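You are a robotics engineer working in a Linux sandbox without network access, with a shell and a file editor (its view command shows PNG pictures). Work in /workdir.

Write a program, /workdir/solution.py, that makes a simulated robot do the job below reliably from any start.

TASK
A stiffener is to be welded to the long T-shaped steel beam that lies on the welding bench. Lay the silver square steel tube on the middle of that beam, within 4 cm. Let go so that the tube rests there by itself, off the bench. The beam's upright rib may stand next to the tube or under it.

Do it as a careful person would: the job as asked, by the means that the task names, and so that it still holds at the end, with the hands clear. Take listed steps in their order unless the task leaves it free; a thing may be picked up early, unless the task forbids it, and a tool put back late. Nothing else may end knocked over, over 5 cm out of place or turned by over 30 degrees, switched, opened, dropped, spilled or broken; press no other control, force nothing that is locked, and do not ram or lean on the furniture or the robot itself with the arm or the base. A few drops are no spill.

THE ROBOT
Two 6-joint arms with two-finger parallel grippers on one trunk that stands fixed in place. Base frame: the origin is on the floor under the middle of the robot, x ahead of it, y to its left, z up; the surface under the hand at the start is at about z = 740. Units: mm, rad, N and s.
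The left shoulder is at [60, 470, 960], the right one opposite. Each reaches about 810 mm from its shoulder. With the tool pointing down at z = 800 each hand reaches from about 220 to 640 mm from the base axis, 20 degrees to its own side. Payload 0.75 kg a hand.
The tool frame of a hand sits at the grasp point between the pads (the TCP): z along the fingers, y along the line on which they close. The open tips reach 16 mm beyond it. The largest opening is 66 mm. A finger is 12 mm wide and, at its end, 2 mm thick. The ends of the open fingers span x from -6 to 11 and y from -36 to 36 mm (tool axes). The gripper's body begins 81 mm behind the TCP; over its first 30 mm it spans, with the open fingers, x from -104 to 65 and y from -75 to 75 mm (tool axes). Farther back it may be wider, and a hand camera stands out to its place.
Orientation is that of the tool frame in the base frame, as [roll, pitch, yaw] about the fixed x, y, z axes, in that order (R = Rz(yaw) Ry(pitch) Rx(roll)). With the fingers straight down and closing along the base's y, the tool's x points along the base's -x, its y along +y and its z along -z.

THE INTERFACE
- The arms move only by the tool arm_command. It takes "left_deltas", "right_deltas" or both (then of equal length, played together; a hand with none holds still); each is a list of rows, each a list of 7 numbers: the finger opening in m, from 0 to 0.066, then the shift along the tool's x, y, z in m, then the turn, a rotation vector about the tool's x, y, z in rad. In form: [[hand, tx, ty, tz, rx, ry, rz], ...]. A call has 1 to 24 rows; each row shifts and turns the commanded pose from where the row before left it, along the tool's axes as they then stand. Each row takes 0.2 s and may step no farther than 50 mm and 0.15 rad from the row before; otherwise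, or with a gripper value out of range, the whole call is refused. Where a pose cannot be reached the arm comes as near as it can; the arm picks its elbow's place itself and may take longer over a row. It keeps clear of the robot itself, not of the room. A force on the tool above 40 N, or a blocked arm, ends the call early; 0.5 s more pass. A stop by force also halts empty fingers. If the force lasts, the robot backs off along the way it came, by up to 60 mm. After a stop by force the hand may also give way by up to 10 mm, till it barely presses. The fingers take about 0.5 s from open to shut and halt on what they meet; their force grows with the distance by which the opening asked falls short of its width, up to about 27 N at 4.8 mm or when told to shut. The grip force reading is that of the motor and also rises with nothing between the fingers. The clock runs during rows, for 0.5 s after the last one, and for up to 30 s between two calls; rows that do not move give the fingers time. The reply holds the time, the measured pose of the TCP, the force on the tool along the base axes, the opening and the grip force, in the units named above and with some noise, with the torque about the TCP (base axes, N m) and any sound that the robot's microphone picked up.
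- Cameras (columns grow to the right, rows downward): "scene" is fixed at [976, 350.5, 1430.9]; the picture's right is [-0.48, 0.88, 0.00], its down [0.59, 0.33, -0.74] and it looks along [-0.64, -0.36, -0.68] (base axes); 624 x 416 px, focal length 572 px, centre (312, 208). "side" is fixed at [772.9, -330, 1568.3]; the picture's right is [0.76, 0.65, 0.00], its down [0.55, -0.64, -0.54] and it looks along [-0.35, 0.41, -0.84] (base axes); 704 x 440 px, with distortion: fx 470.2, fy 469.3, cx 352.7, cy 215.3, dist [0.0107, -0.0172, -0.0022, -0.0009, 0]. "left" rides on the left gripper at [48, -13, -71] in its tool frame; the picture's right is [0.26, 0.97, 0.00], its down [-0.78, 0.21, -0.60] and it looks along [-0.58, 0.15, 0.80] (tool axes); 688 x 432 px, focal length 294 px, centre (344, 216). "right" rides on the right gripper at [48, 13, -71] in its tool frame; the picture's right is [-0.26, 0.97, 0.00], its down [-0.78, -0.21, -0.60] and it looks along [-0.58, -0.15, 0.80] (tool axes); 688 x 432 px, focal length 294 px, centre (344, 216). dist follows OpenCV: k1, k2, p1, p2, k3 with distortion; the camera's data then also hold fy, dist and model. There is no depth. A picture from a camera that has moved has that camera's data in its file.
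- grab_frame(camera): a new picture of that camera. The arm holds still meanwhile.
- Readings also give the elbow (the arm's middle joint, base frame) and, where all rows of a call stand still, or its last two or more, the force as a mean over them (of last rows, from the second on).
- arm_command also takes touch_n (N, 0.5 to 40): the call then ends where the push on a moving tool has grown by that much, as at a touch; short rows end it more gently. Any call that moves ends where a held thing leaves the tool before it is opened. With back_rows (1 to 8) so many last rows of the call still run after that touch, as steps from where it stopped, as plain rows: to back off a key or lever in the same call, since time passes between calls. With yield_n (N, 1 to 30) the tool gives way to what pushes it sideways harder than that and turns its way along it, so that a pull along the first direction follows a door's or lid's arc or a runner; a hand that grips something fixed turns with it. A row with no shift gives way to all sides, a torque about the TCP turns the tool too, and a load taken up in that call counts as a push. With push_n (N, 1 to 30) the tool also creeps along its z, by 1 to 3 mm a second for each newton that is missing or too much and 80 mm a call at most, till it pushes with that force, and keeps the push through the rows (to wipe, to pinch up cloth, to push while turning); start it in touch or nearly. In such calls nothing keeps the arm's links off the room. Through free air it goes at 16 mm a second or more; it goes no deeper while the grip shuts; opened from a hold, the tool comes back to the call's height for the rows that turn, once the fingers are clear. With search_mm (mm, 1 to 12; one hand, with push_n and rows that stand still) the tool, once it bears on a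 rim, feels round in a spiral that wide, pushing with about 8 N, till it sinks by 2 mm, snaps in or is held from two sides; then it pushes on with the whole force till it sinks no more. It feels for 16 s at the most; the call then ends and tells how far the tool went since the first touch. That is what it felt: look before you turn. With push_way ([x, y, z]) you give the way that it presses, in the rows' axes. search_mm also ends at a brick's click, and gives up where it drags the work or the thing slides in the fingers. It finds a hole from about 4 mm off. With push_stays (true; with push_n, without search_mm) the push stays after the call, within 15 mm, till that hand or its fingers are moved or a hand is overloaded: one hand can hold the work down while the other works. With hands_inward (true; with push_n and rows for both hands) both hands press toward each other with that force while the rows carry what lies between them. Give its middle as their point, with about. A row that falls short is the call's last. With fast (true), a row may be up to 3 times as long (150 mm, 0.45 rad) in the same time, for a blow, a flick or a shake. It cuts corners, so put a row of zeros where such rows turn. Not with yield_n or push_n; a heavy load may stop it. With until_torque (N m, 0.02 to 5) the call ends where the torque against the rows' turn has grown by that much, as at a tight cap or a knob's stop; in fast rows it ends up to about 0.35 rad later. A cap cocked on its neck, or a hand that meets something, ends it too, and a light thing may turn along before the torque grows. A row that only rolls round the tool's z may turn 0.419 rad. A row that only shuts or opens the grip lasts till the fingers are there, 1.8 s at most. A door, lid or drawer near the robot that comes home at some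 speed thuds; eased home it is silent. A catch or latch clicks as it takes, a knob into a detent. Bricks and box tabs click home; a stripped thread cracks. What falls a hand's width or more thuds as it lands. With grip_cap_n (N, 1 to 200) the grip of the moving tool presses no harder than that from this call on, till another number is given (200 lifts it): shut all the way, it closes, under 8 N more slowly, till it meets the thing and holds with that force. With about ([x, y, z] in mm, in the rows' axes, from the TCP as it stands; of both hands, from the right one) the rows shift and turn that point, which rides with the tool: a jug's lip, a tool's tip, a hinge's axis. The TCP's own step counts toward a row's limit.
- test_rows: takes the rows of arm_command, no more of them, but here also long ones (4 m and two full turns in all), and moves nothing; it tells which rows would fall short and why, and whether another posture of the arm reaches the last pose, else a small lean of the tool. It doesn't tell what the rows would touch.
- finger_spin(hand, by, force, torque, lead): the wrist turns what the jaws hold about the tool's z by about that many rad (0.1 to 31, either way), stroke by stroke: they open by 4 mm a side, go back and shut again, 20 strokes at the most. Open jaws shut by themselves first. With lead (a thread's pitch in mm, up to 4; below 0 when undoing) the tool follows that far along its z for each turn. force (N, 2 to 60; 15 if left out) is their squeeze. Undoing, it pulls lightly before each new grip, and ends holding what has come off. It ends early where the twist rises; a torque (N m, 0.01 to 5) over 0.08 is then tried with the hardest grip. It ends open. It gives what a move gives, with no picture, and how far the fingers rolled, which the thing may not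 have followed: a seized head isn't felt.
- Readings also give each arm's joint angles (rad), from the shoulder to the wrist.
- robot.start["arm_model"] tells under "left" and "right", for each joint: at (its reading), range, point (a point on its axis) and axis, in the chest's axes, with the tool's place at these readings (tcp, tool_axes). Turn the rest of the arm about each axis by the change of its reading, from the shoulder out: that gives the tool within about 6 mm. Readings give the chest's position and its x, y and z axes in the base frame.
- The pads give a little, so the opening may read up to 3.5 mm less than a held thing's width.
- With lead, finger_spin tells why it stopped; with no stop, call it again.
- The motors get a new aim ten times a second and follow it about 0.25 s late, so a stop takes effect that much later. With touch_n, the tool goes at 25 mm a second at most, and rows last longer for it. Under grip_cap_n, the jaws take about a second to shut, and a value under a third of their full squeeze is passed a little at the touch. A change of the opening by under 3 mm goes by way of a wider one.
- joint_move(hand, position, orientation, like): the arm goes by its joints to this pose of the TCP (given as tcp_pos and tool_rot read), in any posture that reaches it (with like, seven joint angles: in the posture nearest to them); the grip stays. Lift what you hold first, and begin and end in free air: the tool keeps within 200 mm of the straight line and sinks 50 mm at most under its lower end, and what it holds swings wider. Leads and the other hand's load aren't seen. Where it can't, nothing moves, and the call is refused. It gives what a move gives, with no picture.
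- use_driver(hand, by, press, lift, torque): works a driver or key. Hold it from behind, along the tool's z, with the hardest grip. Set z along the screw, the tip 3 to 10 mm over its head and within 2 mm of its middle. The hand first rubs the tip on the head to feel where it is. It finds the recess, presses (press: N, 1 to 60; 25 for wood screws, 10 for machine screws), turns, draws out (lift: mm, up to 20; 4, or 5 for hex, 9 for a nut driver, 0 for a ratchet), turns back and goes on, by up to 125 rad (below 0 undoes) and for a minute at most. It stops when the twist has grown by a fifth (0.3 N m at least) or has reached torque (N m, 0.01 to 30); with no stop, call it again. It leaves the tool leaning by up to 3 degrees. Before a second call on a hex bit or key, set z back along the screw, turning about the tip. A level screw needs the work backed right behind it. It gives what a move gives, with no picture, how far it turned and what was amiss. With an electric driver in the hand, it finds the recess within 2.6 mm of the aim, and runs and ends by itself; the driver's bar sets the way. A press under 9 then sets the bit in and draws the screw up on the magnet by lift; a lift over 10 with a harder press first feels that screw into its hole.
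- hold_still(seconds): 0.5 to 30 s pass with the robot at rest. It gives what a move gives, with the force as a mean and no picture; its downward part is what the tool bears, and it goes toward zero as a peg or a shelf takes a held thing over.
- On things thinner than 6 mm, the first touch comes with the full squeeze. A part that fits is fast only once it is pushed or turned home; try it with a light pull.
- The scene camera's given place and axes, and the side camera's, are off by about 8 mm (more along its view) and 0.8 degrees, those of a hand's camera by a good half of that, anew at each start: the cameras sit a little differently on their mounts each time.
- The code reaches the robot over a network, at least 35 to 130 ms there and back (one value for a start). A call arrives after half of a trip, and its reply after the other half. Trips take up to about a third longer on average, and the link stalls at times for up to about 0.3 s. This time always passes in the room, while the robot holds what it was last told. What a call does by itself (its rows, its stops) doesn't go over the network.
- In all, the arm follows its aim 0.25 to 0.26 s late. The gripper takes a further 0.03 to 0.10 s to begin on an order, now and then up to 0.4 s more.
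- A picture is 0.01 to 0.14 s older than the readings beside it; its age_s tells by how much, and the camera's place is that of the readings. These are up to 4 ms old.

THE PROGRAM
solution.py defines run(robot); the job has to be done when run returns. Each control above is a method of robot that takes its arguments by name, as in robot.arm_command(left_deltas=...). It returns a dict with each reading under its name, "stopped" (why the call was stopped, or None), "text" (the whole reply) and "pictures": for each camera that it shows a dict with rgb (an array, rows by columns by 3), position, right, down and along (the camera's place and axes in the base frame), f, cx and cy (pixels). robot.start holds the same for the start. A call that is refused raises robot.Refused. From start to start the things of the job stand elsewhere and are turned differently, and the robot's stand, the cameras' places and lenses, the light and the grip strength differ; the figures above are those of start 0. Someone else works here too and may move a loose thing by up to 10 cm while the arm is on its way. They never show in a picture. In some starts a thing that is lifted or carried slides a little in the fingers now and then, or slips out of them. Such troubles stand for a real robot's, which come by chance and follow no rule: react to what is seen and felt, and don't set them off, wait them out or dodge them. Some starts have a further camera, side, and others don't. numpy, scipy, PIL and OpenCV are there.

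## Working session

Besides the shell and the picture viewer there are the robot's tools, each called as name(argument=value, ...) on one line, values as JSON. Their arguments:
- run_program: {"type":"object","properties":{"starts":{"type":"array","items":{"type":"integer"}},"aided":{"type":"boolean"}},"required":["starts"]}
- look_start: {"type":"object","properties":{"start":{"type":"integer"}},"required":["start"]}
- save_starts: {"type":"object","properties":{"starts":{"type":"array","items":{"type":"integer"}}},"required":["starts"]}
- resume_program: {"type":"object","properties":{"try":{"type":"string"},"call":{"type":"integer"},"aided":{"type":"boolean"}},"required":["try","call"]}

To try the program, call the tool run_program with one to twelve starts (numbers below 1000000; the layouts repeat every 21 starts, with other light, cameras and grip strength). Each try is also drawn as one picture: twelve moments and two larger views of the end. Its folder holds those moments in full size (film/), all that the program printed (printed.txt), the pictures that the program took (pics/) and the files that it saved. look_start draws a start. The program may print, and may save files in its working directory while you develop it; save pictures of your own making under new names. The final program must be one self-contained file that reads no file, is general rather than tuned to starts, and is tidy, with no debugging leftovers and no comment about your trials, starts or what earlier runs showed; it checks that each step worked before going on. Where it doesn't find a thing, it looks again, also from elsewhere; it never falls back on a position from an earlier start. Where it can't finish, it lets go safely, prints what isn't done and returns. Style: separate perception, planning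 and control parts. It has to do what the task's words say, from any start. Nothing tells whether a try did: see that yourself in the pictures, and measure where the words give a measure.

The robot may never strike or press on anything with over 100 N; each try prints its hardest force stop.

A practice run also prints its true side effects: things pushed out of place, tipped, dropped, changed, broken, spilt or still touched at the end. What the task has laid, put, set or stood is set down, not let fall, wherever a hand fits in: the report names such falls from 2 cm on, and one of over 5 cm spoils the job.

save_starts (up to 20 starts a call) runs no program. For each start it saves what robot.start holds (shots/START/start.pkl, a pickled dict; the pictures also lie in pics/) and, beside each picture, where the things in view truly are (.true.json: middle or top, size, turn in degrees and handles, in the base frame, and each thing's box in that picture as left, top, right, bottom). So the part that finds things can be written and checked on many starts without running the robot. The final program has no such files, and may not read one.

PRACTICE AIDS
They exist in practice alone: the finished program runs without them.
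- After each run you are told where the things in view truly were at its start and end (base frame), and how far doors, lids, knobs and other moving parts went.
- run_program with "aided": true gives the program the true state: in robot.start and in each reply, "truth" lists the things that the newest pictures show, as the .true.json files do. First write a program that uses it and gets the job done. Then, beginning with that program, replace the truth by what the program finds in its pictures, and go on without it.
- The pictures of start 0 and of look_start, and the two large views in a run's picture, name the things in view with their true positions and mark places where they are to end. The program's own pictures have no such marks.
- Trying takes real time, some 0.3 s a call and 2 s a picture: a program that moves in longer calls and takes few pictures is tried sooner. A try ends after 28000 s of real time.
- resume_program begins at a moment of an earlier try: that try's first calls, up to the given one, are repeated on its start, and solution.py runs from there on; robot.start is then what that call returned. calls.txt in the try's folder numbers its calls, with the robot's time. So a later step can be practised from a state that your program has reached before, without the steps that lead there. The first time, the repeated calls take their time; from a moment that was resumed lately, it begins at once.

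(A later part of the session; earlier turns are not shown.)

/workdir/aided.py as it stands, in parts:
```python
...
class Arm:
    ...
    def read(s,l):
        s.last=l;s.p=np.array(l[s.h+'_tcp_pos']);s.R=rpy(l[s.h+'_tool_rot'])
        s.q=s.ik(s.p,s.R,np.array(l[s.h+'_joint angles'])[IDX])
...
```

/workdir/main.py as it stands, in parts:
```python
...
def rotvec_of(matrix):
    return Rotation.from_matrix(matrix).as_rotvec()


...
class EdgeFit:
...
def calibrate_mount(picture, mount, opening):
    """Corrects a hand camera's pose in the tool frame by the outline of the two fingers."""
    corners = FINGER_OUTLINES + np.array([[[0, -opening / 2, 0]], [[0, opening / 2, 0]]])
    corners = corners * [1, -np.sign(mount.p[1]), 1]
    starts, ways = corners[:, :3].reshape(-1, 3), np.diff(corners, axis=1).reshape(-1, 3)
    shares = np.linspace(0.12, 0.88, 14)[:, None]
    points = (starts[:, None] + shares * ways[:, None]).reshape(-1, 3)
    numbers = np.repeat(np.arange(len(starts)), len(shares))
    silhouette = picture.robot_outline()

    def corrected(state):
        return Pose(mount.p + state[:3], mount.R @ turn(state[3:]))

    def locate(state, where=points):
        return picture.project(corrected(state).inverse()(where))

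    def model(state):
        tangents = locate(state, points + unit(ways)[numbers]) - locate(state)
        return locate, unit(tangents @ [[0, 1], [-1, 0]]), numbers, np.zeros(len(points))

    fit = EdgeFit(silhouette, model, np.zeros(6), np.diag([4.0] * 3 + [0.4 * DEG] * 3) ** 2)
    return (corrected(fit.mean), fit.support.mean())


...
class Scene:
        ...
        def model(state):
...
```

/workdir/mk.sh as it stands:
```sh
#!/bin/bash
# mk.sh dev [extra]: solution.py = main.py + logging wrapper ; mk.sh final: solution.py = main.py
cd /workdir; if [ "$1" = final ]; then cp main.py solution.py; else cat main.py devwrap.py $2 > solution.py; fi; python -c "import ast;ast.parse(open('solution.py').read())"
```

```bash
cd /workdir && sed -n 420,900p main.py
```

```text
    segments = np.zeros((0, 2, 2)) if found is None else found.reshape(-1, 2, 2).astype(float)
    lengths = np.linalg.norm(segments[:, 1] - segments[:, 0], axis=1)
    eye, back = camera.p, camera.inverse()
    anchors = ([(y, z) for y in (-19, 19) for z in (-19, 19)] if shape is TUBE
               else [(-40, PLATE), (40, PLATE), (0, BEAM_HEIGHT)])
    scored, used = [], 0
    for segment in segments[np.argsort(-lengths)][:int((lengths > 14).sum())]:
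        rays = picture.rays(segment) @ camera.R.T
        if used >= 120 or rays[:, 2].max() > -0.1:
            continue
        for number, (y, z) in enumerate(anchors):
            ends = eye + rays * ((shape.rest_z + z - eye[2]) / rays[:, 2:])
            span, middle = np.linalg.norm(ends[1] - ends[0]), ends.mean(axis=0)
            if not (0.12 * shape.length < span < 1.15 * shape.length and in_work_area(middle, shape.length / 2)):
                break
            used += number == 0
            way = unit(ends[1] - ends[0])
            axes = np.column_stack([way, np.cross(UP, way), UP])
            pose = Pose(middle - axes @ [0, y, z], axes)
            slack = max(shape.length - span, 0) / 2 + 10
            shifts = np.arange(-slack, slack, 4.0)[:, None] * way
            points, ways, weights, _ = shape.outline(pose.inverse()(eye), shape.length / 24)
            placed = pose(points) + shifts[:, None]
            pixels = picture.project(back(placed))
            tangents = picture.project(back(placed + ways @ axes.T)) - pixels
            _, distance, strength = picture.match(pixels, unit(tangents @ [[0, 1], [-1, 0]]))
            gain = (closeness(distance, strength, 1.8) - EdgeFit.UNMATCHED) * picture.shows(pixels)
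            scores = gain @ weights / weights.sum() - 0.6 * picture.coloured(pixels).mean(axis=1)
            best = pose.shifted(shifts[scores.argmax()])
            if in_work_area(best.p):
                scored.append((scores.max(), best))
    chosen = []
    for score, pose in sorted(scored, key=lambda pair: -pair[0]):
        if len(chosen) < count and not any(same_place(pose, other, 15, 5 * DEG) for _, other in chosen):
            chosen.append((score, pose))
    return chosen


def in_work_area(point, margin=0.0):
    return 150 - margin < point[0] < 800 + margin and abs(point[1]) < 600 + margin


def same_place(a, b, distance, angle):
    return np.linalg.norm((a.p - b.p)[:2]) < distance and abs(a.R[:, 0] @ b.R[:, 0]) > np.cos(angle)


def apart(shape, a, b):
    """How far the ends of a part lie apart in two poses, whichever way round it is."""
    ends = np.array([[-1, 0, 0], [1, 0, 0]]) * shape.length / 2
    return min(np.abs(a(ends) - b(way * ends)).max() for way in (1, -1))


def comes_within(tube, beam, distance):
    """Whether the tube's middle line, seen from above, comes this near to the rib's."""
    line = (beam.inverse() @ tube)(np.outer(np.linspace(-0.5, 0.5, 9), [TUBE_LENGTH, 0, 0]))
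    return bool((np.abs(line[:, :2]) < [BEAM_LENGTH / 2, distance]).all(axis=1).any())


STILL, MOVED, LOST = "still", "moved", "lost"


class Scene:
    """Joint Gaussian estimate of the parts' poses and of each camera's error.

    Every block has six numbers, a shift and a turn. A hand's block is the error of its tool pose; a held
    tube's block is its pose in the tool frame.
    """

    BLOCKS = ("tube", "beam", "scene", "side", "left", "right")
    LARGE_CHANGE = 15.0
    MERIT_MARGIN, AMPLE_MERIT = 2.0, 10.0  # in a search: a guess is better than another, or good enough
    RESTS = ((30.0, 26.0, 0.0), (48.0, 24.5, 20 * DEG))  # out, height, roll: on the flange, or tipped off its edge

    def __init__(self, start):
        self.state, self.cov = np.zeros(6 * len(self.BLOCKS)), np.zeros((6 * len(self.BLOCKS),) * 2)
        self.known, self.doubted, self.holder = set(), [], None
        self.given_mount, self.mount, self.last_read = {}, {}, {}
        for name in ("scene", "side"):
            self.loosen(name, 7.0, 0.7 * DEG)
        for hand in HANDS:
            self.loosen(hand, 4.0, 3.5 * DEG)
            self.last_read[hand] = Pose(start[hand + "_tcp_pos"], from_rpy(start[hand + "_tool_rot"]))

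    def variant(self):
        other = copy.copy(self)
        other.state, other.cov, other.known = self.state.copy(), self.cov.copy(), set(self.known)
        return other

    def block(self, name):
        first = 6 * self.BLOCKS.index(name)
        return slice(first, first + 6)

    def loosen(self, name, shift, angle):
        block = self.block(name)
        self.cov[block, block] += np.diag(np.r_[np.ones(3) * shift, np.ones(3) * angle] ** 2)

    def assume(self, shape, pose, shift, angle):
        block = self.block(shape.name)
        self.state[block] = pose.six()
        self.cov[block, :] = self.cov[:, block] = 0
        self.loosen(shape.name, shift, angle)
        self.known.add(shape)

    def assume_lying(self, shape, pose, shift=20.0, angle=3 * DEG):
        """The part lies about here: flat on the bench or, near the beam, perhaps on the flange or its edge."""
        unsure = shape is TUBE and self.overlaps_beam(pose)
        lying = level([*pose.p[:2], shape.rest_z + unsure * PLATE / 2], pose.R[:, 0])
        self.assume(shape, lying, np.array([shift, shift, unsure * PLATE / 2]),
                    np.array([unsure * 5 * DEG, unsure * 1 * DEG, angle]))

    def assume_on_flange(self, tube):
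        """The hand has left the tube about here, and may have shifted the beam in doing so."""
        self.assume(TUBE, level([*tube.p[:2], TUBE.rest_z + PLATE], tube.R[:, 0]),
                    np.array([3.0, 3.0, 0.3]), np.array([0.5, 0.2, 1.5]) * DEG)
        self.disturb(BEAM)

    def overlaps_beam(self, tube):
        return BEAM in self.known and comes_within(tube, self.pose(BEAM), (BEAM_WIDTH + TUBE_SIDE) / 2)

    def calibrate(self, picture, read, opening):
        hand = picture.name
        self.given_mount[hand] = read.inverse() @ picture.pose
        mount, support = calibrate_mount(picture, self.given_mount[hand], opening)
        self.mount[hand] = mount if support > 0.55 else self.given_mount[hand]
        return support > 0.55

    def true_tool(self, hand, read, state=None):
        error = (self.state if state is None else state)[self.block(hand)]
        return Pose(read.p + error[:3], read.R @ turn(error[3:]))

    def reading_for(self, hand, true):
        error = self.state[self.block(hand)]
        return Pose(true.p - error[:3], true.R @ turn(-error[3:]))

    def note_move(self, hand, read):
        """The error of the tool pose drifts as the arm's posture changes."""
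        step = self.last_read[hand].inverse() @ read
        travel, swing = np.linalg.norm(step.p), np.linalg.norm(rotvec_of(step.R))
        self.loosen(hand, 0.6 + 0.012 * travel + 8.0 * swing, (0.4 + 0.004 * travel) * DEG + 0.05 * swing)
        self.last_read[hand] = read

    def note_contact(self, hand):
        """A touch takes up the play in the joints."""
        self.loosen(hand, 1.5, 1.0 * DEG)

    def camera(self, picture, state=None):
        if picture.name in HANDS:
            read = picture.pose @ self.given_mount[picture.name].inverse()
            return self.true_tool(picture.name, read, state) @ self.mount[picture.name]
        error = (self.state if state is None else state)[self.block(picture.name)]
        return Pose(picture.pose.p + error[:3], picture.pose.R @ turn(error[3:]))

    def pose(self, shape, state=None):
        pose = Pose.of((self.state if state is None else state)[self.block(shape.name)])
        if shape is TUBE and self.holder:
            return self.true_tool(self.holder, self.last_read[self.holder], state) @ pose
        return pose

    def grip(self):
        return Pose.of(self.state[self.block("tube")])

    def take(self, hand):
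        """The pads centre the tube and turn it parallel to themselves."""
        held = self.true_tool(hand, self.last_read[hand]).inverse() @ self.pose(TUBE)
        along = held.R[:, 0] * np.sign(held.R[0, 0])
        aligned = Pose.of(np.r_[held.p * [1, 0, 1], np.pi, -np.arcsin(along[2]), 0])
        self.assume(TUBE, aligned, np.array([3.0, 1.0, 2.0]), np.array([1.5, 2.0, 0.8]) * DEG)
        self.note_contact(hand)
        self.holder = hand

    def release(self, on_flange=False):
        pose, hand, self.holder = self.pose(TUBE), self.holder, None
        self.note_contact(hand)
        if on_flange:
            self.assume_on_flange(pose)
        else:
            self.assume_lying(TUBE, pose, 15.0, 5 * DEG)
            self.disturb(BEAM)

    def disturb(self, shape):
        """The part has been touched and may have shifted a little."""
        shift, angle = (3.0, 1.5 * DEG) if shape is TUBE else (2.0, 0.2 * DEG)
        self.loosen(shape.name, np.array([shift, shift, 0]), np.array([0, 0, angle]))

    def doubt(self, shape):
        """Forgets the part; searches trust this place less from now on."""
        self.doubted.append((shape, self.pose(shape)))
        self.known.discard(shape)

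    def _fit(self, picture, shapes):
        """Fits the parts to a picture without changing the estimate.

        Returns the fit and, for the parts that it saw, the share of their outline that the picture bears out.
        """
        def model(state):
            camera, poses = self.camera(picture, state), {s: self.pose(s, state) for s in self.known}
            samples = [sample_outline(picture, camera, s, poses[s], [p for p in poses.items() if p[0] is not s])
                       for s in shapes]

            def in_camera(other):
                back = self.camera(picture, other).inverse()
                return np.vstack([(back @ self.pose(s, other))(sample[0]) for s, sample in zip(shapes, samples)])

            numbers = np.concatenate([sample[2] + 100 * i for i, sample in enumerate(samples)])
            return (lambda other: picture.project(in_camera(other)), np.vstack([sample[1] for sample in samples]),
                    numbers, picture.focal[0] / in_camera(state)[:, 2])

        fit = EdgeFit(picture, model, self.state, self.cov)
        supports = [fit.support[fit.numbers // 100 == i] for i in range(len(shapes))]
        seen = {s: share.mean() for s, share in zip(shapes, supports) if len(share) >= 25 and share.mean() >= 0.5}
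        if TUBE in seen and BEAM in self.known and not self.holder:
            if comes_within(self.pose(TUBE, fit.mean), self.pose(BEAM, fit.mean), SEATED - 6.0):
                del seen[TUBE]  # it would pass through the rib
        return fit, seen

    def _shifted(self, shape, picture):
        """Variant in which someone has shifted the part, or it has slid in the fingers."""
        if shape is TUBE and self.holder:
            axes, shift, angle = np.eye(3), [15.0, 0.5, 7.0], [1.0, 8.0, 1.0]
        else:
            sees_ends = shape is TUBE or picture.name not in HANDS
            may_tip = shape is TUBE and self.overlaps_beam(self.pose(TUBE))
            axes = level(np.zeros(3), self.pose(shape).R[:, 0]).R
            shift, angle = [45.0 * sees_ends, 8.0, 2.0 * may_tip], [12.0 * may_tip, 0.0, 700.0 / shape.length]
        other, first = self.variant(), self.block(shape.name).start
        other.cov[first:first + 3, first:first + 3] += axes @ np.diag(shift) ** 2 @ axes.T
        other.loosen(shape.name, 0.0, np.array(angle) * DEG)
        return other

    def _along_rib(self, shape, pose):
        """Variants with the ways in which a loose tube about here can rest along the rib."""
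        if shape is not TUBE or self.holder or not self.overlaps_beam(pose):
            return
        beam = self.pose(BEAM)
        along, across, _ = beam.inverse()(pose.p)
        for out, height, roll in self.RESTS if same_place(pose, beam, np.inf, 12 * DEG) else ():
            other, side = self.variant(), np.sign(across)
            other.assume(TUBE, beam @ Pose([along, side * out, height], turn([-side * roll, 0, 0])),
                         np.array([6.0, 6.0, 0.5]), np.array([1.0 + 0.15 * roll / DEG, 0.3, 1.5]) * DEG)
            yield other

    def track(self, picture, shapes, may_be_hidden=False):
        """Updates the estimate from a new picture; tells whether the parts are STILL, MOVED or LOST."""
        self._prepare(picture)
        if self.holder:
            self.loosen("tube", np.array([0.5, 0, 0.7]), np.array([0, 0.6, 0]) * DEG)
        still, still_seen = self._fit(picture, shapes)
        fit, seen, result = still, still_seen, STILL
        for shape in shapes:
            for variant in [self._shifted(shape, picture), *self._along_rib(shape, self.pose(shape))]:
                other, other_seen = variant._fit(picture, shapes)
                large = apart(shape, self.pose(shape, other.mean), self.pose(shape, still.mean)) > self.LARGE_CHANGE
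                margin = 3.0 if large else 7.0  # small shifts are easily imagined
                clearer = other_seen.get(shape, 0.0) > still_seen.get(shape, 0.0)
                if clearer and other.merit > max(still.merit + margin, fit.merit):
                    fit, seen, result = other, other_seen, MOVED if large else STILL
        if len(seen) == len(shapes):
            self.state, self.cov = fit.mean, fit.cov
            return result
        if may_be_hidden:
            return STILL
        for shape in set(shapes) - set(seen):
            self.doubt(shape)
        return LOST

    def _prepare(self, picture):
        if picture.name in HANDS:
            self.note_move(picture.name, picture.pose @ self.given_mount[picture.name].inverse())

    def find_missing(self, pictures):
        """Searches the pictures for the parts that are not known. Returns whether both are known then."""
        for picture in pictures:
            self._prepare(picture)
        if self.known == {BEAM}:
            self._confirm(BEAM, pictures)  # tells where the cameras are
        return all(shape in self.known or self._find(shape, pictures) for shape in (BEAM, TUBE))

    def _find(self, shape, pictures):
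        """Adopts the guess with which the pictures are explained best."""
        last_place = [pose for part, pose in self.doubted if part is shape][-1:]
        best_merit, best = 0.0, None
        for pose in self.candidates(shape, pictures)[:4] + last_place:
            lying = self.variant()
            lying.assume_lying(shape, pose)
            for guess in [lying, *self._along_rib(shape, pose)]:
                merit = guess._confirm(shape, pictures) * self._trust(shape, guess.pose(shape))
                if merit > best_merit + self.MERIT_MARGIN:
                    best_merit, best = merit, guess
            if best_merit > self.AMPLE_MERIT:
                break
        if best:
            self.state, self.cov, self.known = best.state, best.cov, best.known
        return best is not None

    def _confirm(self, shape, pictures):
        """Updates the estimate from the pictures that show the part. Returns how well it explains them all."""
        merit, shown = 0.0, False
        for picture in pictures:
            fit, seen = self._fit(picture, (shape,))
            if seen:
                self.state, self.cov, shown = fit.mean, fit.cov, True
            merit += fit.merit
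            if shape is TUBE:
                merit -= self._hidden_merit(picture)
                self.loosen("tube", np.array([6.0, 6.0, 0]), np.array([0, 0, DEG]))  # highlights can mislead a view
        return merit if shown else 0.0

    def _hidden_merit(self, picture):
        """How clearly the picture shows edges of the beam that the tube should hide."""
        camera, beam, back = self.camera(picture), self.pose(BEAM), self.pose(TUBE).inverse()
        points, normals, _ = sample_outline(picture, camera, BEAM, beam)
        hidden = TUBE.hides(back(beam(points)), back(camera.p))
        _, distance, strength = picture.match(picture.project(camera.inverse()(beam(points))), normals)
        return EdgeFit.EVIDENCE * (closeness(distance, strength, 1.2) - EdgeFit.UNMATCHED)[hidden].sum()

    def _trust(self, shape, pose):
        return 0.4 ** sum(part is shape and apart(shape, pose, other) < 12.0 for part, other in self.doubted)

    def candidates(self, shape, pictures):
        """Places on the bench where the part may lie, those first that several pictures agree on."""
        found = []
        for picture in pictures:
            camera = self.camera(picture)
            if shape is TUBE and BEAM in self.known:
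                beam = self.pose(BEAM)
                points = BEAM.outline(beam.inverse()(camera.p), 1.0)[0]
                picture = picture.masked(picture.project(camera.inverse()(beam(points))), 2)
            found.append(propose(picture, camera, shape, 3))
        ranked = []
        for score, pose in (pair for pairs in found for pair in pairs):
            total = sum(max([s for s, other in pairs if same_place(pose, other, 35, 8 * DEG)], default=0)
                        for pairs in found)
            if score > 0.12:
                ranked.append(((total + 0.1 * score) * self._trust(shape, pose), pose))
        chosen = []
        for _, pose in sorted(ranked, key=lambda pair: -pair[0]):
            if not any(same_place(pose, other, 35, 8 * DEG) for other in chosen):
                chosen.append(pose)
        return chosen


# ------------------------------------------------------------------ planning

GRIP_DEPTH = 1.0          # TCP below the tube's top face
HOVER = 36.0              # TCP above that while lining up
CARRY_CLEARANCE = 13.0    # tube above the flange while it is carried
BESIDE = 85.0             # tube's middle from the rib's middle: before it moves over the flange,
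TOUCH_DOWN = 41.0         # when it comes down on the flange with the finger well clear of the rib,
SET_DOWN = 33.0           # and when it is let go with a finger between it and the rib
ALONG_TOLERANCE = 15.0
FULL_OPENING = 66.0
FINGER_TIP, FINGER_EDGE = 16.0, -2.0  # in the tool frame: z of the tip, x of the edge away from the camera
RELEASE_SLANT = 0.6       # mm toward the rib for each mm that the opened fingers rise
PUSH_ROLL = 22 * DEG      # lifts one finger over the rib while the other pushes the tube
PUSH_DEPTH = 13.0         # pushing fingertip below the tube's top face
TUBE_WEIGHT = 5.0
POINTING_DOWN = np.diag([1.0, -1.0, -1.0])
LEANS = np.array([10, 14, 18, 23, 28]) * DEG
PICK, SEAT, SHIFT, DONE = "pick", "seat", "shift", "done"


class Layout:
    """The tube's place relative to the beam, as seen from one shoulder.

    The beam's axis points to that shoulder's side, and outward is from the rib to the tube. tube is the tube's
    level frame; grasp is the same, but rolled with a tube that leans on the flange's edge.
    """

    def __init__(self, tube, beam, shoulder):
        self.centre = beam.p
        self.axis = beam.R[:, 0] * np.copysign(1, beam.R[:, 0] @ (shoulder - beam.p))
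        across = np.cross(UP, self.axis)
        self.outward = across * np.copysign(1, across @ (tube.p - beam.p))
        self.tube = level(tube.p, tube.R[:, 0] * np.copysign(1, tube.R[:, 0] @ self.axis))
        top = max((*tube.R.T[1:], *-tube.R.T[1:]), key=lambda face: face[2])
        roll = -np.arcsin(top @ self.tube.R[:, 1])
        self.grasp = Pose(tube.p, self.tube.R @ turn([roll * (abs(roll) > 8 * DEG), 0, 0]))
        self.along = float(self.axis @ (tube.p - beam.p))
        self.out = float(self.outward @ (tube.p - beam.p))
        self.skew = float(np.arctan2(across @ self.tube.R[:, 0], self.axis @ self.tube.R[:, 0]))
        self.gap = self.out - SEATED

    def place(self, out, lift=0.0, along=0.0, skew=0.0):
        """Pose of a tube that is lift above the flange."""
        point = self.centre + self.outward * out + self.axis * along + UP * (PLATE + TUBE_SIDE / 2 + lift)
        return level(point, turn(UP * skew) @ self.axis)

    def pusher(self, lean, out, along, height=0.0):
        """Tool pose, rolled away from the rib, with the outer fingertip at this place, a little below the tube's top."""
        frame = self.place(out, TUBE_SIDE / 2 - PUSH_DEPTH + height, along)
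        side = np.sign(frame.R[:, 1] @ self.outward)
        axes = frame.R @ turn([-side * PUSH_ROLL, 0, 0]) @ turn([0, lean, 0]) @ POINTING_DOWN
        return Pose(frame.p - axes @ [FINGER_EDGE, -side * FULL_OPENING / 2, FINGER_TIP], axes)

    def next_step(self):
        if self.out > TOUCH_DOWN + 3.0 or abs(self.along) > (BEAM_LENGTH - TUBE_LENGTH) / 2:
            return PICK
        if self.gap > 3.0 or abs(self.skew) > 3 * DEG:
            return SEAT
        return SHIFT if abs(self.along) > ALONG_TOLERANCE else DONE

    def stroke(self):
        """First and last place (out, along) of the fingertip, for a push against the rib or from the tube's end."""
        if self.next_step() == SHIFT:
            return (SEATED + 3.0, self.along + TUBE_LENGTH / 2 + 14.0), (SEATED + 3.0, TUBE_LENGTH / 2)
        along = self.along + 2 * FINGER_EDGE
        return (self.out + TUBE_SIDE / 2 + 12.0, along), (SEATED + TUBE_SIDE / 2 - 4.0, along)

    def poses_needed(self, lean):
        """The tool poses of the next step; none if this shoulder is on the wrong side for it."""
        if self.next_step() == PICK:
            frames = self.grasp, self.place(SET_DOWN)
            return [tool_at(frame, lean, height) for frame in frames for height in (0.0, HOVER)]
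        if self.next_step() == SHIFT and self.along < 0:
            return []
        return [self.pusher(lean, *place, height) for place in self.stroke() for height in (0.0, HOVER)]

    def pick_opening(self):
        """As wide as the room between the tube and the rib allows."""
        return float(np.clip(TUBE_SIDE + self.gap - 2.0, TUBE_SIDE + 5.0, FULL_OPENING))

    def carry_path(self):
        """Tube poses from here to beside the beam's middle that keep its corners off the rib."""
        path = []
        for share in (0.25, 0.5, 0.75, 1.0):
            skew = self.skew * (1 - share)
            span = (TUBE_LENGTH * abs(np.sin(skew)) + TUBE_SIDE * np.cos(skew)) / 2
            out = max(self.out - share * max(self.out - BESIDE, 0.0), span + 30.0)
            path.append(self.place(out, CARRY_CLEARANCE, self.along * (1 - share), skew))
        return path


def tool_at(tube, lean, height=0.0, back=0.0):
    """Tool pose that closes across a tube frame; the wrist leans along the tube's x, to spare reach."""
    point = tube(np.array([back, 0, TUBE_SIDE / 2 - GRIP_DEPTH + height]))
    return Pose(point, tube.R @ turn([0, lean, 0]) @ POINTING_DOWN)


def overview_of(tube, lean):
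    """Tool pose from which the hand camera sees the whole tube and the beam."""
    return tool_at(tube, lean, height=190.0, back=140.0)


def parking_path(model, pose):
    """Up, then back to the arm's own side."""
    raised = Pose([*pose.p[:2], max(pose.p[2], BENCH_Z + 220.0)], pose.R)
    return raised, Pose([300.0, np.copysign(330.0, model.shoulder[1]), BENCH_Z + 340.0], model.tool.R)


def search_poses(model):
    """Tool poses from which a hand camera sweeps its side of the bench."""
    side = np.sign(model.shoulder[1])
    spots = [level([x, side * y, TUBE.rest_z], [0, side, 0]) for x, y in ((330, 200), (480, 200), (480, 0), (330, 0))]
    return [pose for pose in (overview_of(spot, LEANS[0]) for spot in spots) if model.reaches(pose)]


def choose_hand(models, tube, beam, preferred):
    """The hand for the next step, and the least lean with which its elbow stays well bent."""
    for least_bend in (1.03, 0.65, 0.35):
        options = []
        for hand, model in models.items():
            layout = Layout(tube, beam, model.shoulder)
            for rank, lean in enumerate(LEANS):
                poses = layout.poses_needed(lean)
                if poses and all(model.reaches(pose, least_bend) for pose in poses):
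                    options.append((rank - 2 * (hand == preferred), np.linalg.norm(tube.p - model.shoulder), hand, lean))
                    break
        if options:
            return min(options)[2:]
    return None


class ArmModel:
    """Kinematics of one arm in the base frame."""

    ELBOW = 2
    RADII = (55.0, 52.0, 45.0, 50.0, 45.0, 85.0, 35.0)  # at the joints from the shoulder on, the gripper, the TCP

    def __init__(self, start, hand):
        model = start["arm_model"][hand]
        chest = Pose(start["chest position"], Rotation.from_matrix(np.transpose(start["chest axes"])).as_matrix())
```

```bash
cd /workdir && sed -n 900,1360p main.py
```

```text
        chest = Pose(start["chest position"], Rotation.from_matrix(np.transpose(start["chest axes"])).as_matrix())
        self.joints = [i for i, axis in enumerate(model["axis"]) if any(axis)]
        self.home = np.array(model["at"])[self.joints]
        self.limits = np.array(model["range"])[self.joints]
        self.axes = unit(np.array(model["axis"])[self.joints]) @ chest.R.T
        self.pivots = chest(np.array(model["point"])[self.joints])
        self.tool = chest @ Pose(model["tcp"], Rotation.from_matrix(np.transpose(model["tool_axes"])).as_matrix())
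        self.shoulder = self.pivots[1]

    def _chain(self, angles):
        link, axes, pivots = Pose(np.zeros(3), np.eye(3)), [], []
        for axis, pivot, rotation in zip(self.axes, self.pivots, turn(self.axes * (angles - self.home)[:, None])):
            axes.append(link.R @ axis)
            pivots.append(link(pivot))
            link = link @ Pose(pivot - rotation @ pivot, rotation)
        return link @ self.tool, np.array(axes), np.array(pivots)

    def forward(self, angles):
        """Tool pose and Jacobian."""
        tool, axes, pivots = self._chain(angles)
        return tool, np.hstack([np.cross(axes, tool.p - pivots), axes]).T

    def balls(self, angles):
        """Rows of centre and radius that together enclose the arm."""
        tool, _, pivots = self._chain(angles)
        centres = np.vstack([pivots[1:], tool(np.array([[0, 0, -105.0], [0, 0, 0]]))])
        joints = np.column_stack([centres, self.RADII])
        return np.linspace(joints[:-1], joints[1:], 12).reshape(-1, 4)

    def inverse(self, pose, angles):
        """Joint angles for a pose, starting from the given ones; None if there are none near them."""
        for _ in range(40):
            tool, jacobian = self.forward(angles)
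            error = np.r_[pose.p - tool.p, rotvec_of(pose.R @ tool.R.T)]
            step = np.linalg.lstsq(jacobian, error, rcond=None)[0]
            if np.abs(step).max() < 1e-6:
                return angles if np.abs(error).max() < 1e-2 else None
            angles = angles + step * min(1.0, 0.25 / np.abs(step).max())
            angles[self.ELBOW] = max(angles[self.ELBOW], 0.1)
        return None

    def reaches(self, pose, least_bend=0.35):
        angles = self.inverse(pose, self.home)
        return (angles is not None and angles[self.ELBOW] > least_bend
                and (angles > self.limits[:, 0] + 0.05).all() and (angles < self.limits[:, 1] - 0.05).all())


# ------------------------------------------------------------------ control

class Setback(Exception):
    """A step did not work; the job goes on from a fresh look."""


class Arm:
    """Moves one arm along straight lines, in the frame of its own readings.

    Each joint trails its command by a load-dependent sag plus friction against its motion. The rows lead by
    both, and the sag is measured anew after each free move.
    """

    FRICTION = np.array([2.0, 23.0, 8.0, 1.0, 5.0, 1.5]) * 1e-3
    COMPLIANCE = 4e-6  # rad per N mm
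    MAX_ROWS, MAX_SHIFT, MAX_TURN = 24, 48.0, 0.14

    def __init__(self, robot, hand):
        self.robot, self.hand, self.model = robot, hand, ArmModel(robot.start, hand)
        self._read(robot.start)
        self.command, self.sag, self.load, self.asked_opening = self.angles.copy(), np.zeros(6), 0.0, FULL_OPENING

    def _read(self, reply):
        self.pose = Pose(reply[self.hand + "_tcp_pos"], from_rpy(reply[self.hand + "_tool_rot"]))
        self.opening, self.stopped = reply[self.hand + "_gripper_width"], reply.get("stopped")
        rough = np.array(reply[self.hand + "_joint angles"])[self.model.joints]
        exact = self.model.inverse(self.pose, rough)
        self.angles = rough if exact is None else exact

    def _send(self, steps):
        rows = [[self.asked_opening / 1000, *map(float, step)] for step in steps]
        for first in range(0, len(rows), self.MAX_ROWS):
            self._read(self.robot.arm_command(**{self.hand + "_deltas": rows[first:first + self.MAX_ROWS]}))
            if self.stopped:
                self.command = self.angles + (0 if "measured" in self.stopped else self.sag)
                return

    def _joint_path(self, path, pace):
        angles, here = [self.angles], self.pose
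        for there in path:
            swing = rotvec_of(here.R.T @ there.R)
            count = int(np.ceil(max(np.linalg.norm(there.p - here.p) / pace, np.linalg.norm(swing) / 0.1, 1)))
            for share in np.arange(1, count + 1) / count:
                pose = Pose(here.p + share * (there.p - here.p), here.R @ turn(share * swing))
                angles.append(self.model.inverse(pose, angles[-1]))
                if angles[-1] is None:
                    raise Setback(f"the {self.hand} arm cannot reach {np.round(pose.p)}")
            here = there
        return angles

    def _steps(self, first, last):
        """Rows that take the commanded pose from one set of joint angles to another."""
        whole = self.model.forward(first)[0].inverse() @ self.model.forward(last)[0]
        count = int(max(np.linalg.norm(whole.p) / self.MAX_SHIFT, np.linalg.norm(rotvec_of(whole.R)) / self.MAX_TURN)) + 1
        poses = [self.model.forward(angles)[0] for angles in np.linspace(first, last, count + 1)]
        moves = [a.inverse() @ b for a, b in zip(poses, poses[1:])]
        return [np.r_[move.p / 1000, rotvec_of(move.R)] for move in moves]

    def move(self, *path, pace=30.0, free=True):
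        """Goes through the poses at pace mm a row; free says that nothing is touched at the end."""
        angles, steps, direction = self._joint_path(path, pace), [], np.zeros(6)
        for before, after in zip(angles, angles[1:]):
            moving = np.abs(after - before) > 7e-4
            direction = np.where(moving, np.sign(after - before), direction)
            command = np.where(moving, after + self.sag + self.FRICTION * direction, self.command + after - before)
            steps += self._steps(self.command, command)
            self.command = command
        self._send(steps)
        if free and self.stopped:
            self.sag = 0.6 * self.sag  # too much lead reads as a force
        elif free:
            sag = np.clip(self.command - self.angles - self.FRICTION * direction, -0.09, 0.09)
            self.sag = np.where(direction != 0, sag, self.sag)
        return self.pose.p - path[-1].p

    def relax(self):
        """Stops pressing: friction then holds the joints where they are, unless their sag was misjudged."""
        steps, self.command = self._steps(self.command, self.angles + self.sag), self.angles + self.sag
        self._send(steps)
        if not self.stopped:
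            lag = self.command - self.angles
            self.sag = np.clip(self.sag, lag - self.FRICTION, lag + self.FRICTION)

    def expect_load(self, weight):
        self.sag = self.sag + self.COMPLIANCE * (weight - self.load) * self.model.forward(self.angles)[1][2]
        self.load = weight

    def set_opening(self, opening):
        self.asked_opening = opening
        self._send([np.zeros(6)])
        return self.opening


class Job:
    """The sequence: look, pick, carry low, set down on the flange, push against the rib, check."""

    ATTEMPTS = 9

    def __init__(self, robot):
        self.robot, self.scene = robot, Scene(robot.start)
        self.arms = {hand: Arm(robot, hand) for hand in HANDS}
        self.fixed_cameras = [name for name in robot.start["pictures"] if name not in HANDS]
        self.arm, self.lean, self.parked = None, LEANS[0], set()

    # looking

    def picture(self, name, reply=None):
        data = (reply or self.robot.grab_frame(camera=name))["pictures"][name]
        return Picture(name, data, np.vstack([arm.model.balls(arm.angles) for arm in self.arms.values()]))

    def hand_picture(self):
        return self.picture(self.arm.hand)

    def fixed_pictures(self):
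        return [self.picture(name) for name in self.fixed_cameras]

    def layout(self):
        return Layout(self.scene.pose(TUBE), self.scene.pose(BEAM), self.arm.model.shoulder)

    def views(self):
        """Sets of pictures: from over the tube's last place, with the arms out of the way, and from above."""
        if self.arm and self.arm.hand not in self.parked:
            with contextlib.suppress(Setback):
                self.go(overview_of(self.layout().tube, self.lean), within=(15.0, 20.0))
            yield [self.hand_picture()] + self.fixed_pictures()
        self.park_all()
        fixed = self.fixed_pictures()
        yield fixed
        for hand, arm in self.arms.items():
            for viewpoint in search_poses(arm.model):
                self.park_all(but=hand)
                arm.move(viewpoint)
                yield [self.picture(hand)] + fixed

    def survey(self, pictures=()):
        """Ends with the working hand high over the tube, and both parts borne out by its camera."""
        views = self.views()
        for attempt in range(6):
            while not self.scene.find_missing(pictures):
                pictures = next(views, None)
                if pictures is None:
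                    raise Setback("no sight of the " + ("tube" if BEAM in self.scene.known else "beam"))
            pictures = ()
            if not self.take_position():
                self.scene.doubt(TUBE)
                continue
            fixed, close = self.fixed_pictures(), self.hand_picture()
            states = [self.scene.track(picture, (BEAM,), may_be_hidden=True) for picture in fixed]
            if set(states + [self.scene.track(close, (TUBE, BEAM))]) == {STILL}:
                return
            if attempt < 2:
                pictures = [close] + fixed
        raise Setback("no hand camera within reach bears out the tube and the beam")

    def expect_still(self, *shapes):
        if self.scene.track(self.hand_picture(), shapes) != STILL:
            raise Setback("the tube or the beam is not where it was")

    # moving

    def park_all(self, but=None):
        for hand, arm in self.arms.items():
            if hand != but and hand not in self.parked:
                arm.move(*parking_path(arm.model, arm.pose))
                self.parked.add(hand)
        self.parked.discard(but)

    def take_position(self):
        """Brings the best hand for the next step high over the tube. Returns False if neither reaches."""
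        models = {hand: arm.model for hand, arm in self.arms.items()}
        choice = choose_hand(models, self.scene.pose(TUBE), self.scene.pose(BEAM), self.arm and self.arm.hand)
        if choice:
            hand, self.lean = choice
            self.park_all(but=hand)
            self.arm = self.arms[hand]
            self.go(overview_of(self.layout().tube, self.lean), within=(15.0, 20.0))
        return bool(choice)

    def tool(self):
        return self.scene.true_tool(self.arm.hand, self.arm.pose)

    def move(self, *path, pace, free=True):
        """One move through true tool poses. Returns by how much the hand missed the last."""
        miss = self.arm.move(*[self.scene.reading_for(self.arm.hand, pose) for pose in path], pace=pace, free=free)
        self.scene.note_move(self.arm.hand, self.arm.pose)
        if not free:
            self.scene.note_contact(self.arm.hand)
        if self.scene.holder and not self.holds_tube():
            raise Setback("the tube has slipped out of the fingers")
        return miss

    def go(self, *path, within=(2.5, 4.0), pace=30.0):
        """A move in free air, repeated till the hand is within these mm (across, up) of the last pose."""
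        for _ in range(3):
            miss = self.move(*path, pace=pace)
            if np.linalg.norm(miss[:2]) < within[0] and abs(miss[2]) < within[1]:
                return
            path = path[-1:]
        if np.linalg.norm(miss) > 2 * max(within) + 2:
            raise Setback(f"the hand stays {np.linalg.norm(miss):.0f} mm off its aim")

    def come_down(self, pose):
        """In two stages, so that no joint reverses on the last stretch and its lag is known. Returns the miss."""
        miss = self.move(pose.shifted(UP * 10.0), pace=8.0)
        blocked = miss[2] > 6.0
        return miss + UP * 10.0 if blocked else self.move(pose, pace=4.0)

    def rise(self, height):
        self.go(self.tool().shifted(UP * height), within=(8.0, 10.0), pace=8.0)

    def holds_tube(self):
        return TUBE_SIDE - 5 < self.arm.opening < TUBE_SIDE + 7

    def holding(self, tube):
        """The tool pose that brings the held tube to this pose."""
        return tube @ self.scene.grip().inverse()

    def line_up(self, aim, across):
        """Hovers at aim() and corrects by the hand camera till the fingers are in line."""
        for attempt in range(4):
            self.go(aim(), within=(4.0, 6.0) if attempt == 0 else (across, 6.0))
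            self.expect_still(TUBE, BEAM)
            miss = aim().inverse()(self.tool().p)
            if abs(miss[1]) < across and np.linalg.norm(miss) < 9.0:
                return

    # steps

    def pick(self):
        opening = self.layout().pick_opening()
        if abs(self.arm.opening - opening) > 1.5:
            self.arm.set_opening(opening)
        room = (opening - TUBE_SIDE) / 2
        for _ in range(3):
            self.line_up(lambda: tool_at(self.layout().grasp, self.lean, HOVER), max(1.5, room / 3))
            self.come_down(tool_at(self.layout().grasp, self.lean))
            self.expect_still(TUBE)
            miss = self.layout().grasp.inverse()(self.tool().p) - [0, 0, TUBE_SIDE / 2 - GRIP_DEPTH]
            if (np.abs(miss) < [7.0, max(3.0, room / 2), 4.5]).all():
                break
            self.rise(HOVER - miss[2])
        else:
            raise Setback("the fingers do not get down beside the tube")
        self.arm.set_opening(0.0)
        if not self.holds_tube():
            self.arm.set_opening(opening)
            self.scene.disturb(TUBE)
            raise Setback("the fingers did not close on the tube")
        self.scene.take(self.arm.hand)
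        self.arm.expect_load(TUBE_WEIGHT)

    def check_load(self, also_from_afar=False):
        """Looks at the held tube and the beam. Returns whether both are as they were."""
        picture = self.hand_picture()
        states = [self.scene.track(picture, (TUBE, BEAM))]
        if TUBE not in self.scene.known:
            raise Setback("the tube does not show in the fingers")
        if also_from_afar or states != [STILL]:
            fixed = self.fixed_pictures()
            if BEAM in self.scene.known:
                states += [self.scene.track(other, (BEAM,), may_be_hidden=True) for other in fixed]
            elif not self.scene.find_missing(fixed + [picture]):
                raise Setback("the beam is not to be found")
        return all(state == STILL for state in states)

    def check_grip(self):
        tcp = self.scene.grip().inverse().p
        if TUBE_SIDE / 2 - tcp[2] + FINGER_TIP < 7.0 or abs(tcp[0]) > 30.0:
            raise Setback("the tube is poorly held")

    def carry(self):
        """Brings the tube low over the bench to just above its place on the flange."""
        layout = self.layout()
        lifted = layout.place(layout.out, CARRY_CLEARANCE, layout.along, layout.skew)
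        self.go(self.holding(lifted), within=(8.0, 5.0), pace=8.0)
        self.check_load()
        for _ in range(4):
            self.check_grip()
            self.go(*map(self.holding, self.layout().carry_path()), within=(6.0, 4.0), pace=15.0)
            if self.check_load(also_from_afar=True) and self.move_over_flange():
                return
        raise Setback("the tube does not line up with the beam")

    def move_over_flange(self):
        for _ in range(4):
            self.go(self.holding(self.layout().place(TOUCH_DOWN, CARRY_CLEARANCE)), within=(4.0, 5.0), pace=10.0)
            still, layout = self.check_load(), self.layout()
            if still and abs(layout.out - TOUCH_DOWN) < 4.0 and abs(layout.along) < 7.0 and abs(layout.skew) < 2 * DEG:
                return True
            if abs(layout.along) > 25.0 or layout.out > BESIDE:
                break
        return False

    def lower_onto(self, resting):
        """Lowers the held tube till what is under it stops the hand. Returns how far above resting that is."""
        for press in (7.0, 12.0, 18.0):
            miss = self.move(self.holding(resting.shifted(-UP * press)), pace=4.0, free=False)
            if miss[2] > 0.5 * press:
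                break
        return miss[2] - press

    def rest_on(self, resting):
        """Lowers the held tube and stops pressing, so that what is under it bears just its weight."""
        self.lower_onto(resting)
        self.arm.expect_load(0.0)
        self.arm.relax()

    def open_and_rise(self, on_flange=False):
        """Opens just enough and draws the fingers out. They follow their taper toward the rib as they rise, so
        that the inner one cannot drag the tube off the flange."""
        self.arm.set_opening(self.arm.opening + 3.7)
        self.scene.release(on_flange)
        drawn = self.tool().shifted(20.0 * (UP - RELEASE_SLANT * self.layout().outward))
        self.go(drawn, drawn.shifted(UP * (HOVER - 20.0)), within=(8.0, 10.0), pace=4.0)

    def set_down(self):
        """Touches down on the flange's edge, slides in till the flange bears the tube's middle, and lets go."""
        if abs(self.lower_onto(self.layout().place(TOUCH_DOWN))) > 9.0:
            raise Setback("the tube does not come to rest at the height of the flange")
        for further in (0.0, 2.0, 4.0):
            self.move(self.holding(self.layout().place(SET_DOWN - further)), pace=3.0, free=False)
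            layout = self.layout()
            self.rest_on(layout.place(layout.out, along=layout.along))
            self.scene.disturb(BEAM)
            if not self.check_load():
                raise Setback("the beam has moved from under the tube")
            if self.layout().out < BEAM_WIDTH / 2:
                self.open_and_rise(on_flange=True)
                return
        raise Setback("the tube's middle does not get over the flange")

    def push(self):
        """Pushes the tube on the flange to its place with one fingertip, too gently to shift the beam."""
        def ready(height=0.0):
            return self.layout().pusher(self.lean, *self.layout().stroke()[0], height)

        step = self.layout().next_step()
        if self.arm.opening < FULL_OPENING - 2:
            self.arm.set_opening(FULL_OPENING)
        self.line_up(lambda: ready(HOVER), 5.0)
        layout = self.layout()
        if layout.next_step() != step or not layout.poses_needed(self.lean):
            raise Setback("from close by, the tube is not where it seemed to be")
        if np.abs(self.come_down(ready())).max() > 6.0:
            raise Setback("the fingertip does not get down beside the tube")
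        end = layout.pusher(self.lean, *layout.stroke()[1])
        self.move(end, pace=3.0, free=False)
        clear = end.shifted(15.0 * unit(ready().p - end.p))
        self.scene.assume_on_flange(layout.place(SEATED, along=0.0 if step == SHIFT else layout.along))
        self.move(clear, pace=5.0)
        self.rise(HOVER)

    def let_go(self):
        """Sets down whatever is held right where it is, and raises the hand."""
        if self.arm is None:
            return
        if self.scene.holder:
            if self.holds_tube():
                tube = self.scene.pose(TUBE)
                height = TUBE.rest_z + PLATE * self.scene.overlaps_beam(tube)
                with contextlib.suppress(Setback, self.robot.Refused):
                    self.rest_on(level([*tube.p[:2], height], tube.R[:, 0]))
            self.arm.expect_load(0.0)
            if self.holds_tube():
                self.open_and_rise()
            else:
                self.scene.release()
        shortfall = BENCH_Z + BEAM_HEIGHT + HOVER + 10.0 - self.tool().p[2]
        if shortfall > 0:
            self.rise(shortfall)
        if self.arm.opening < FULL_OPENING - 2:
            self.arm.set_opening(FULL_OPENING)

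    def work(self):
        """Returns None when the job is done, else what is amiss."""
        pictures = [self.picture(name, self.robot.start) for name in self.robot.start["pictures"]]
        for picture in pictures:
            if picture.name in HANDS:
                self.scene.calibrate(picture, self.arms[picture.name].pose, self.arms[picture.name].opening)
        amiss = "the tube is not against the rib at the beam's middle"
        for attempt in range(self.ATTEMPTS + 1):
            try:
                self.survey(pictures if attempt == 0 else ())
                if self.layout().next_step() == DONE:
                    return None
                if attempt == self.ATTEMPTS:
                    break
                if self.layout().next_step() == PICK:
                    self.pick()
                    self.carry()
                    self.set_down()
                self.push()
            except (Setback, self.robot.Refused) as setback:
                amiss = str(setback)
                print("Setback:", amiss)
                with contextlib.suppress(Setback, self.robot.Refused):
                    self.let_go()
        return amiss


def run(robot):
    job = Job(robot)
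    amiss = job.work()
    if amiss:
        print("Not done: the tube is not known to rest on the beam's middle;", amiss)
    else:
        layout = job.layout()
        print(f"Done: the tube rests on the flange, {layout.out:.0f} mm beside the rib's middle "
              f"and {abs(layout.along):.0f} mm along from the beam's middle.")
```

```bash
cd /workdir && cp main.py main_v9.py && python - <<'E'
s=open('main.py').read()
def rep(a,b):
    global s
    assert s.count(a)==1,(a,s.count(a))
    s=s.replace(a,b)
rep('''"""Tool pose, rolled away from the rib, with the outer fingertip at this place, a little below the tube's top."""''',
    '''"""Tool pose, rolled away from the rib, with the outer fingertip at this place, just below the tube's top."""''')
rep('''                    options.append((rank - 2 * (hand == preferred), np.linalg.norm(tube.p - model.shoulder), hand, lean))
''','''                    distance = np.linalg.norm(tube.p - model.shoulder)
                    options.append((rank - 2 * (hand == preferred), distance, hand, lean))
''')
rep('''        count = int(max(np.linalg.norm(whole.p) / self.MAX_SHIFT, np.linalg.norm(rotvec_of(whole.R)) / self.MAX_TURN)) + 1
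''','''        shift, swing = np.linalg.norm(whole.p), np.linalg.norm(rotvec_of(whole.R))
        count = int(max(shift / self.MAX_SHIFT, swing / self.MAX_TURN)) + 1
''')
rep('''        self.mount[hand] = mount if support > 0.55 else self.given_mount[hand]
        return support > 0.55
''','''        self.mount[hand] = mount if support > 0.55 else self.given_mount[hand]
''')
rep('''    return (corrected(fit.mean), fit.support.mean())''','''    return corrected(fit.mean), fit.support.mean()''')
open('main.py','w').write(s)
E
awk 'length > 120 {print FILENAME": "FNR": "length}' main.py; python -m pyflakes main.py 2>/dev/null; ./mk.sh final && cmp main.py solution.py && grep -n "truth\|open(\|imwrite\|pickle" solution.py; md5sum solution.py
```

```text
5c1266d0fcc3435239dca409c33406e9  solution.py
```

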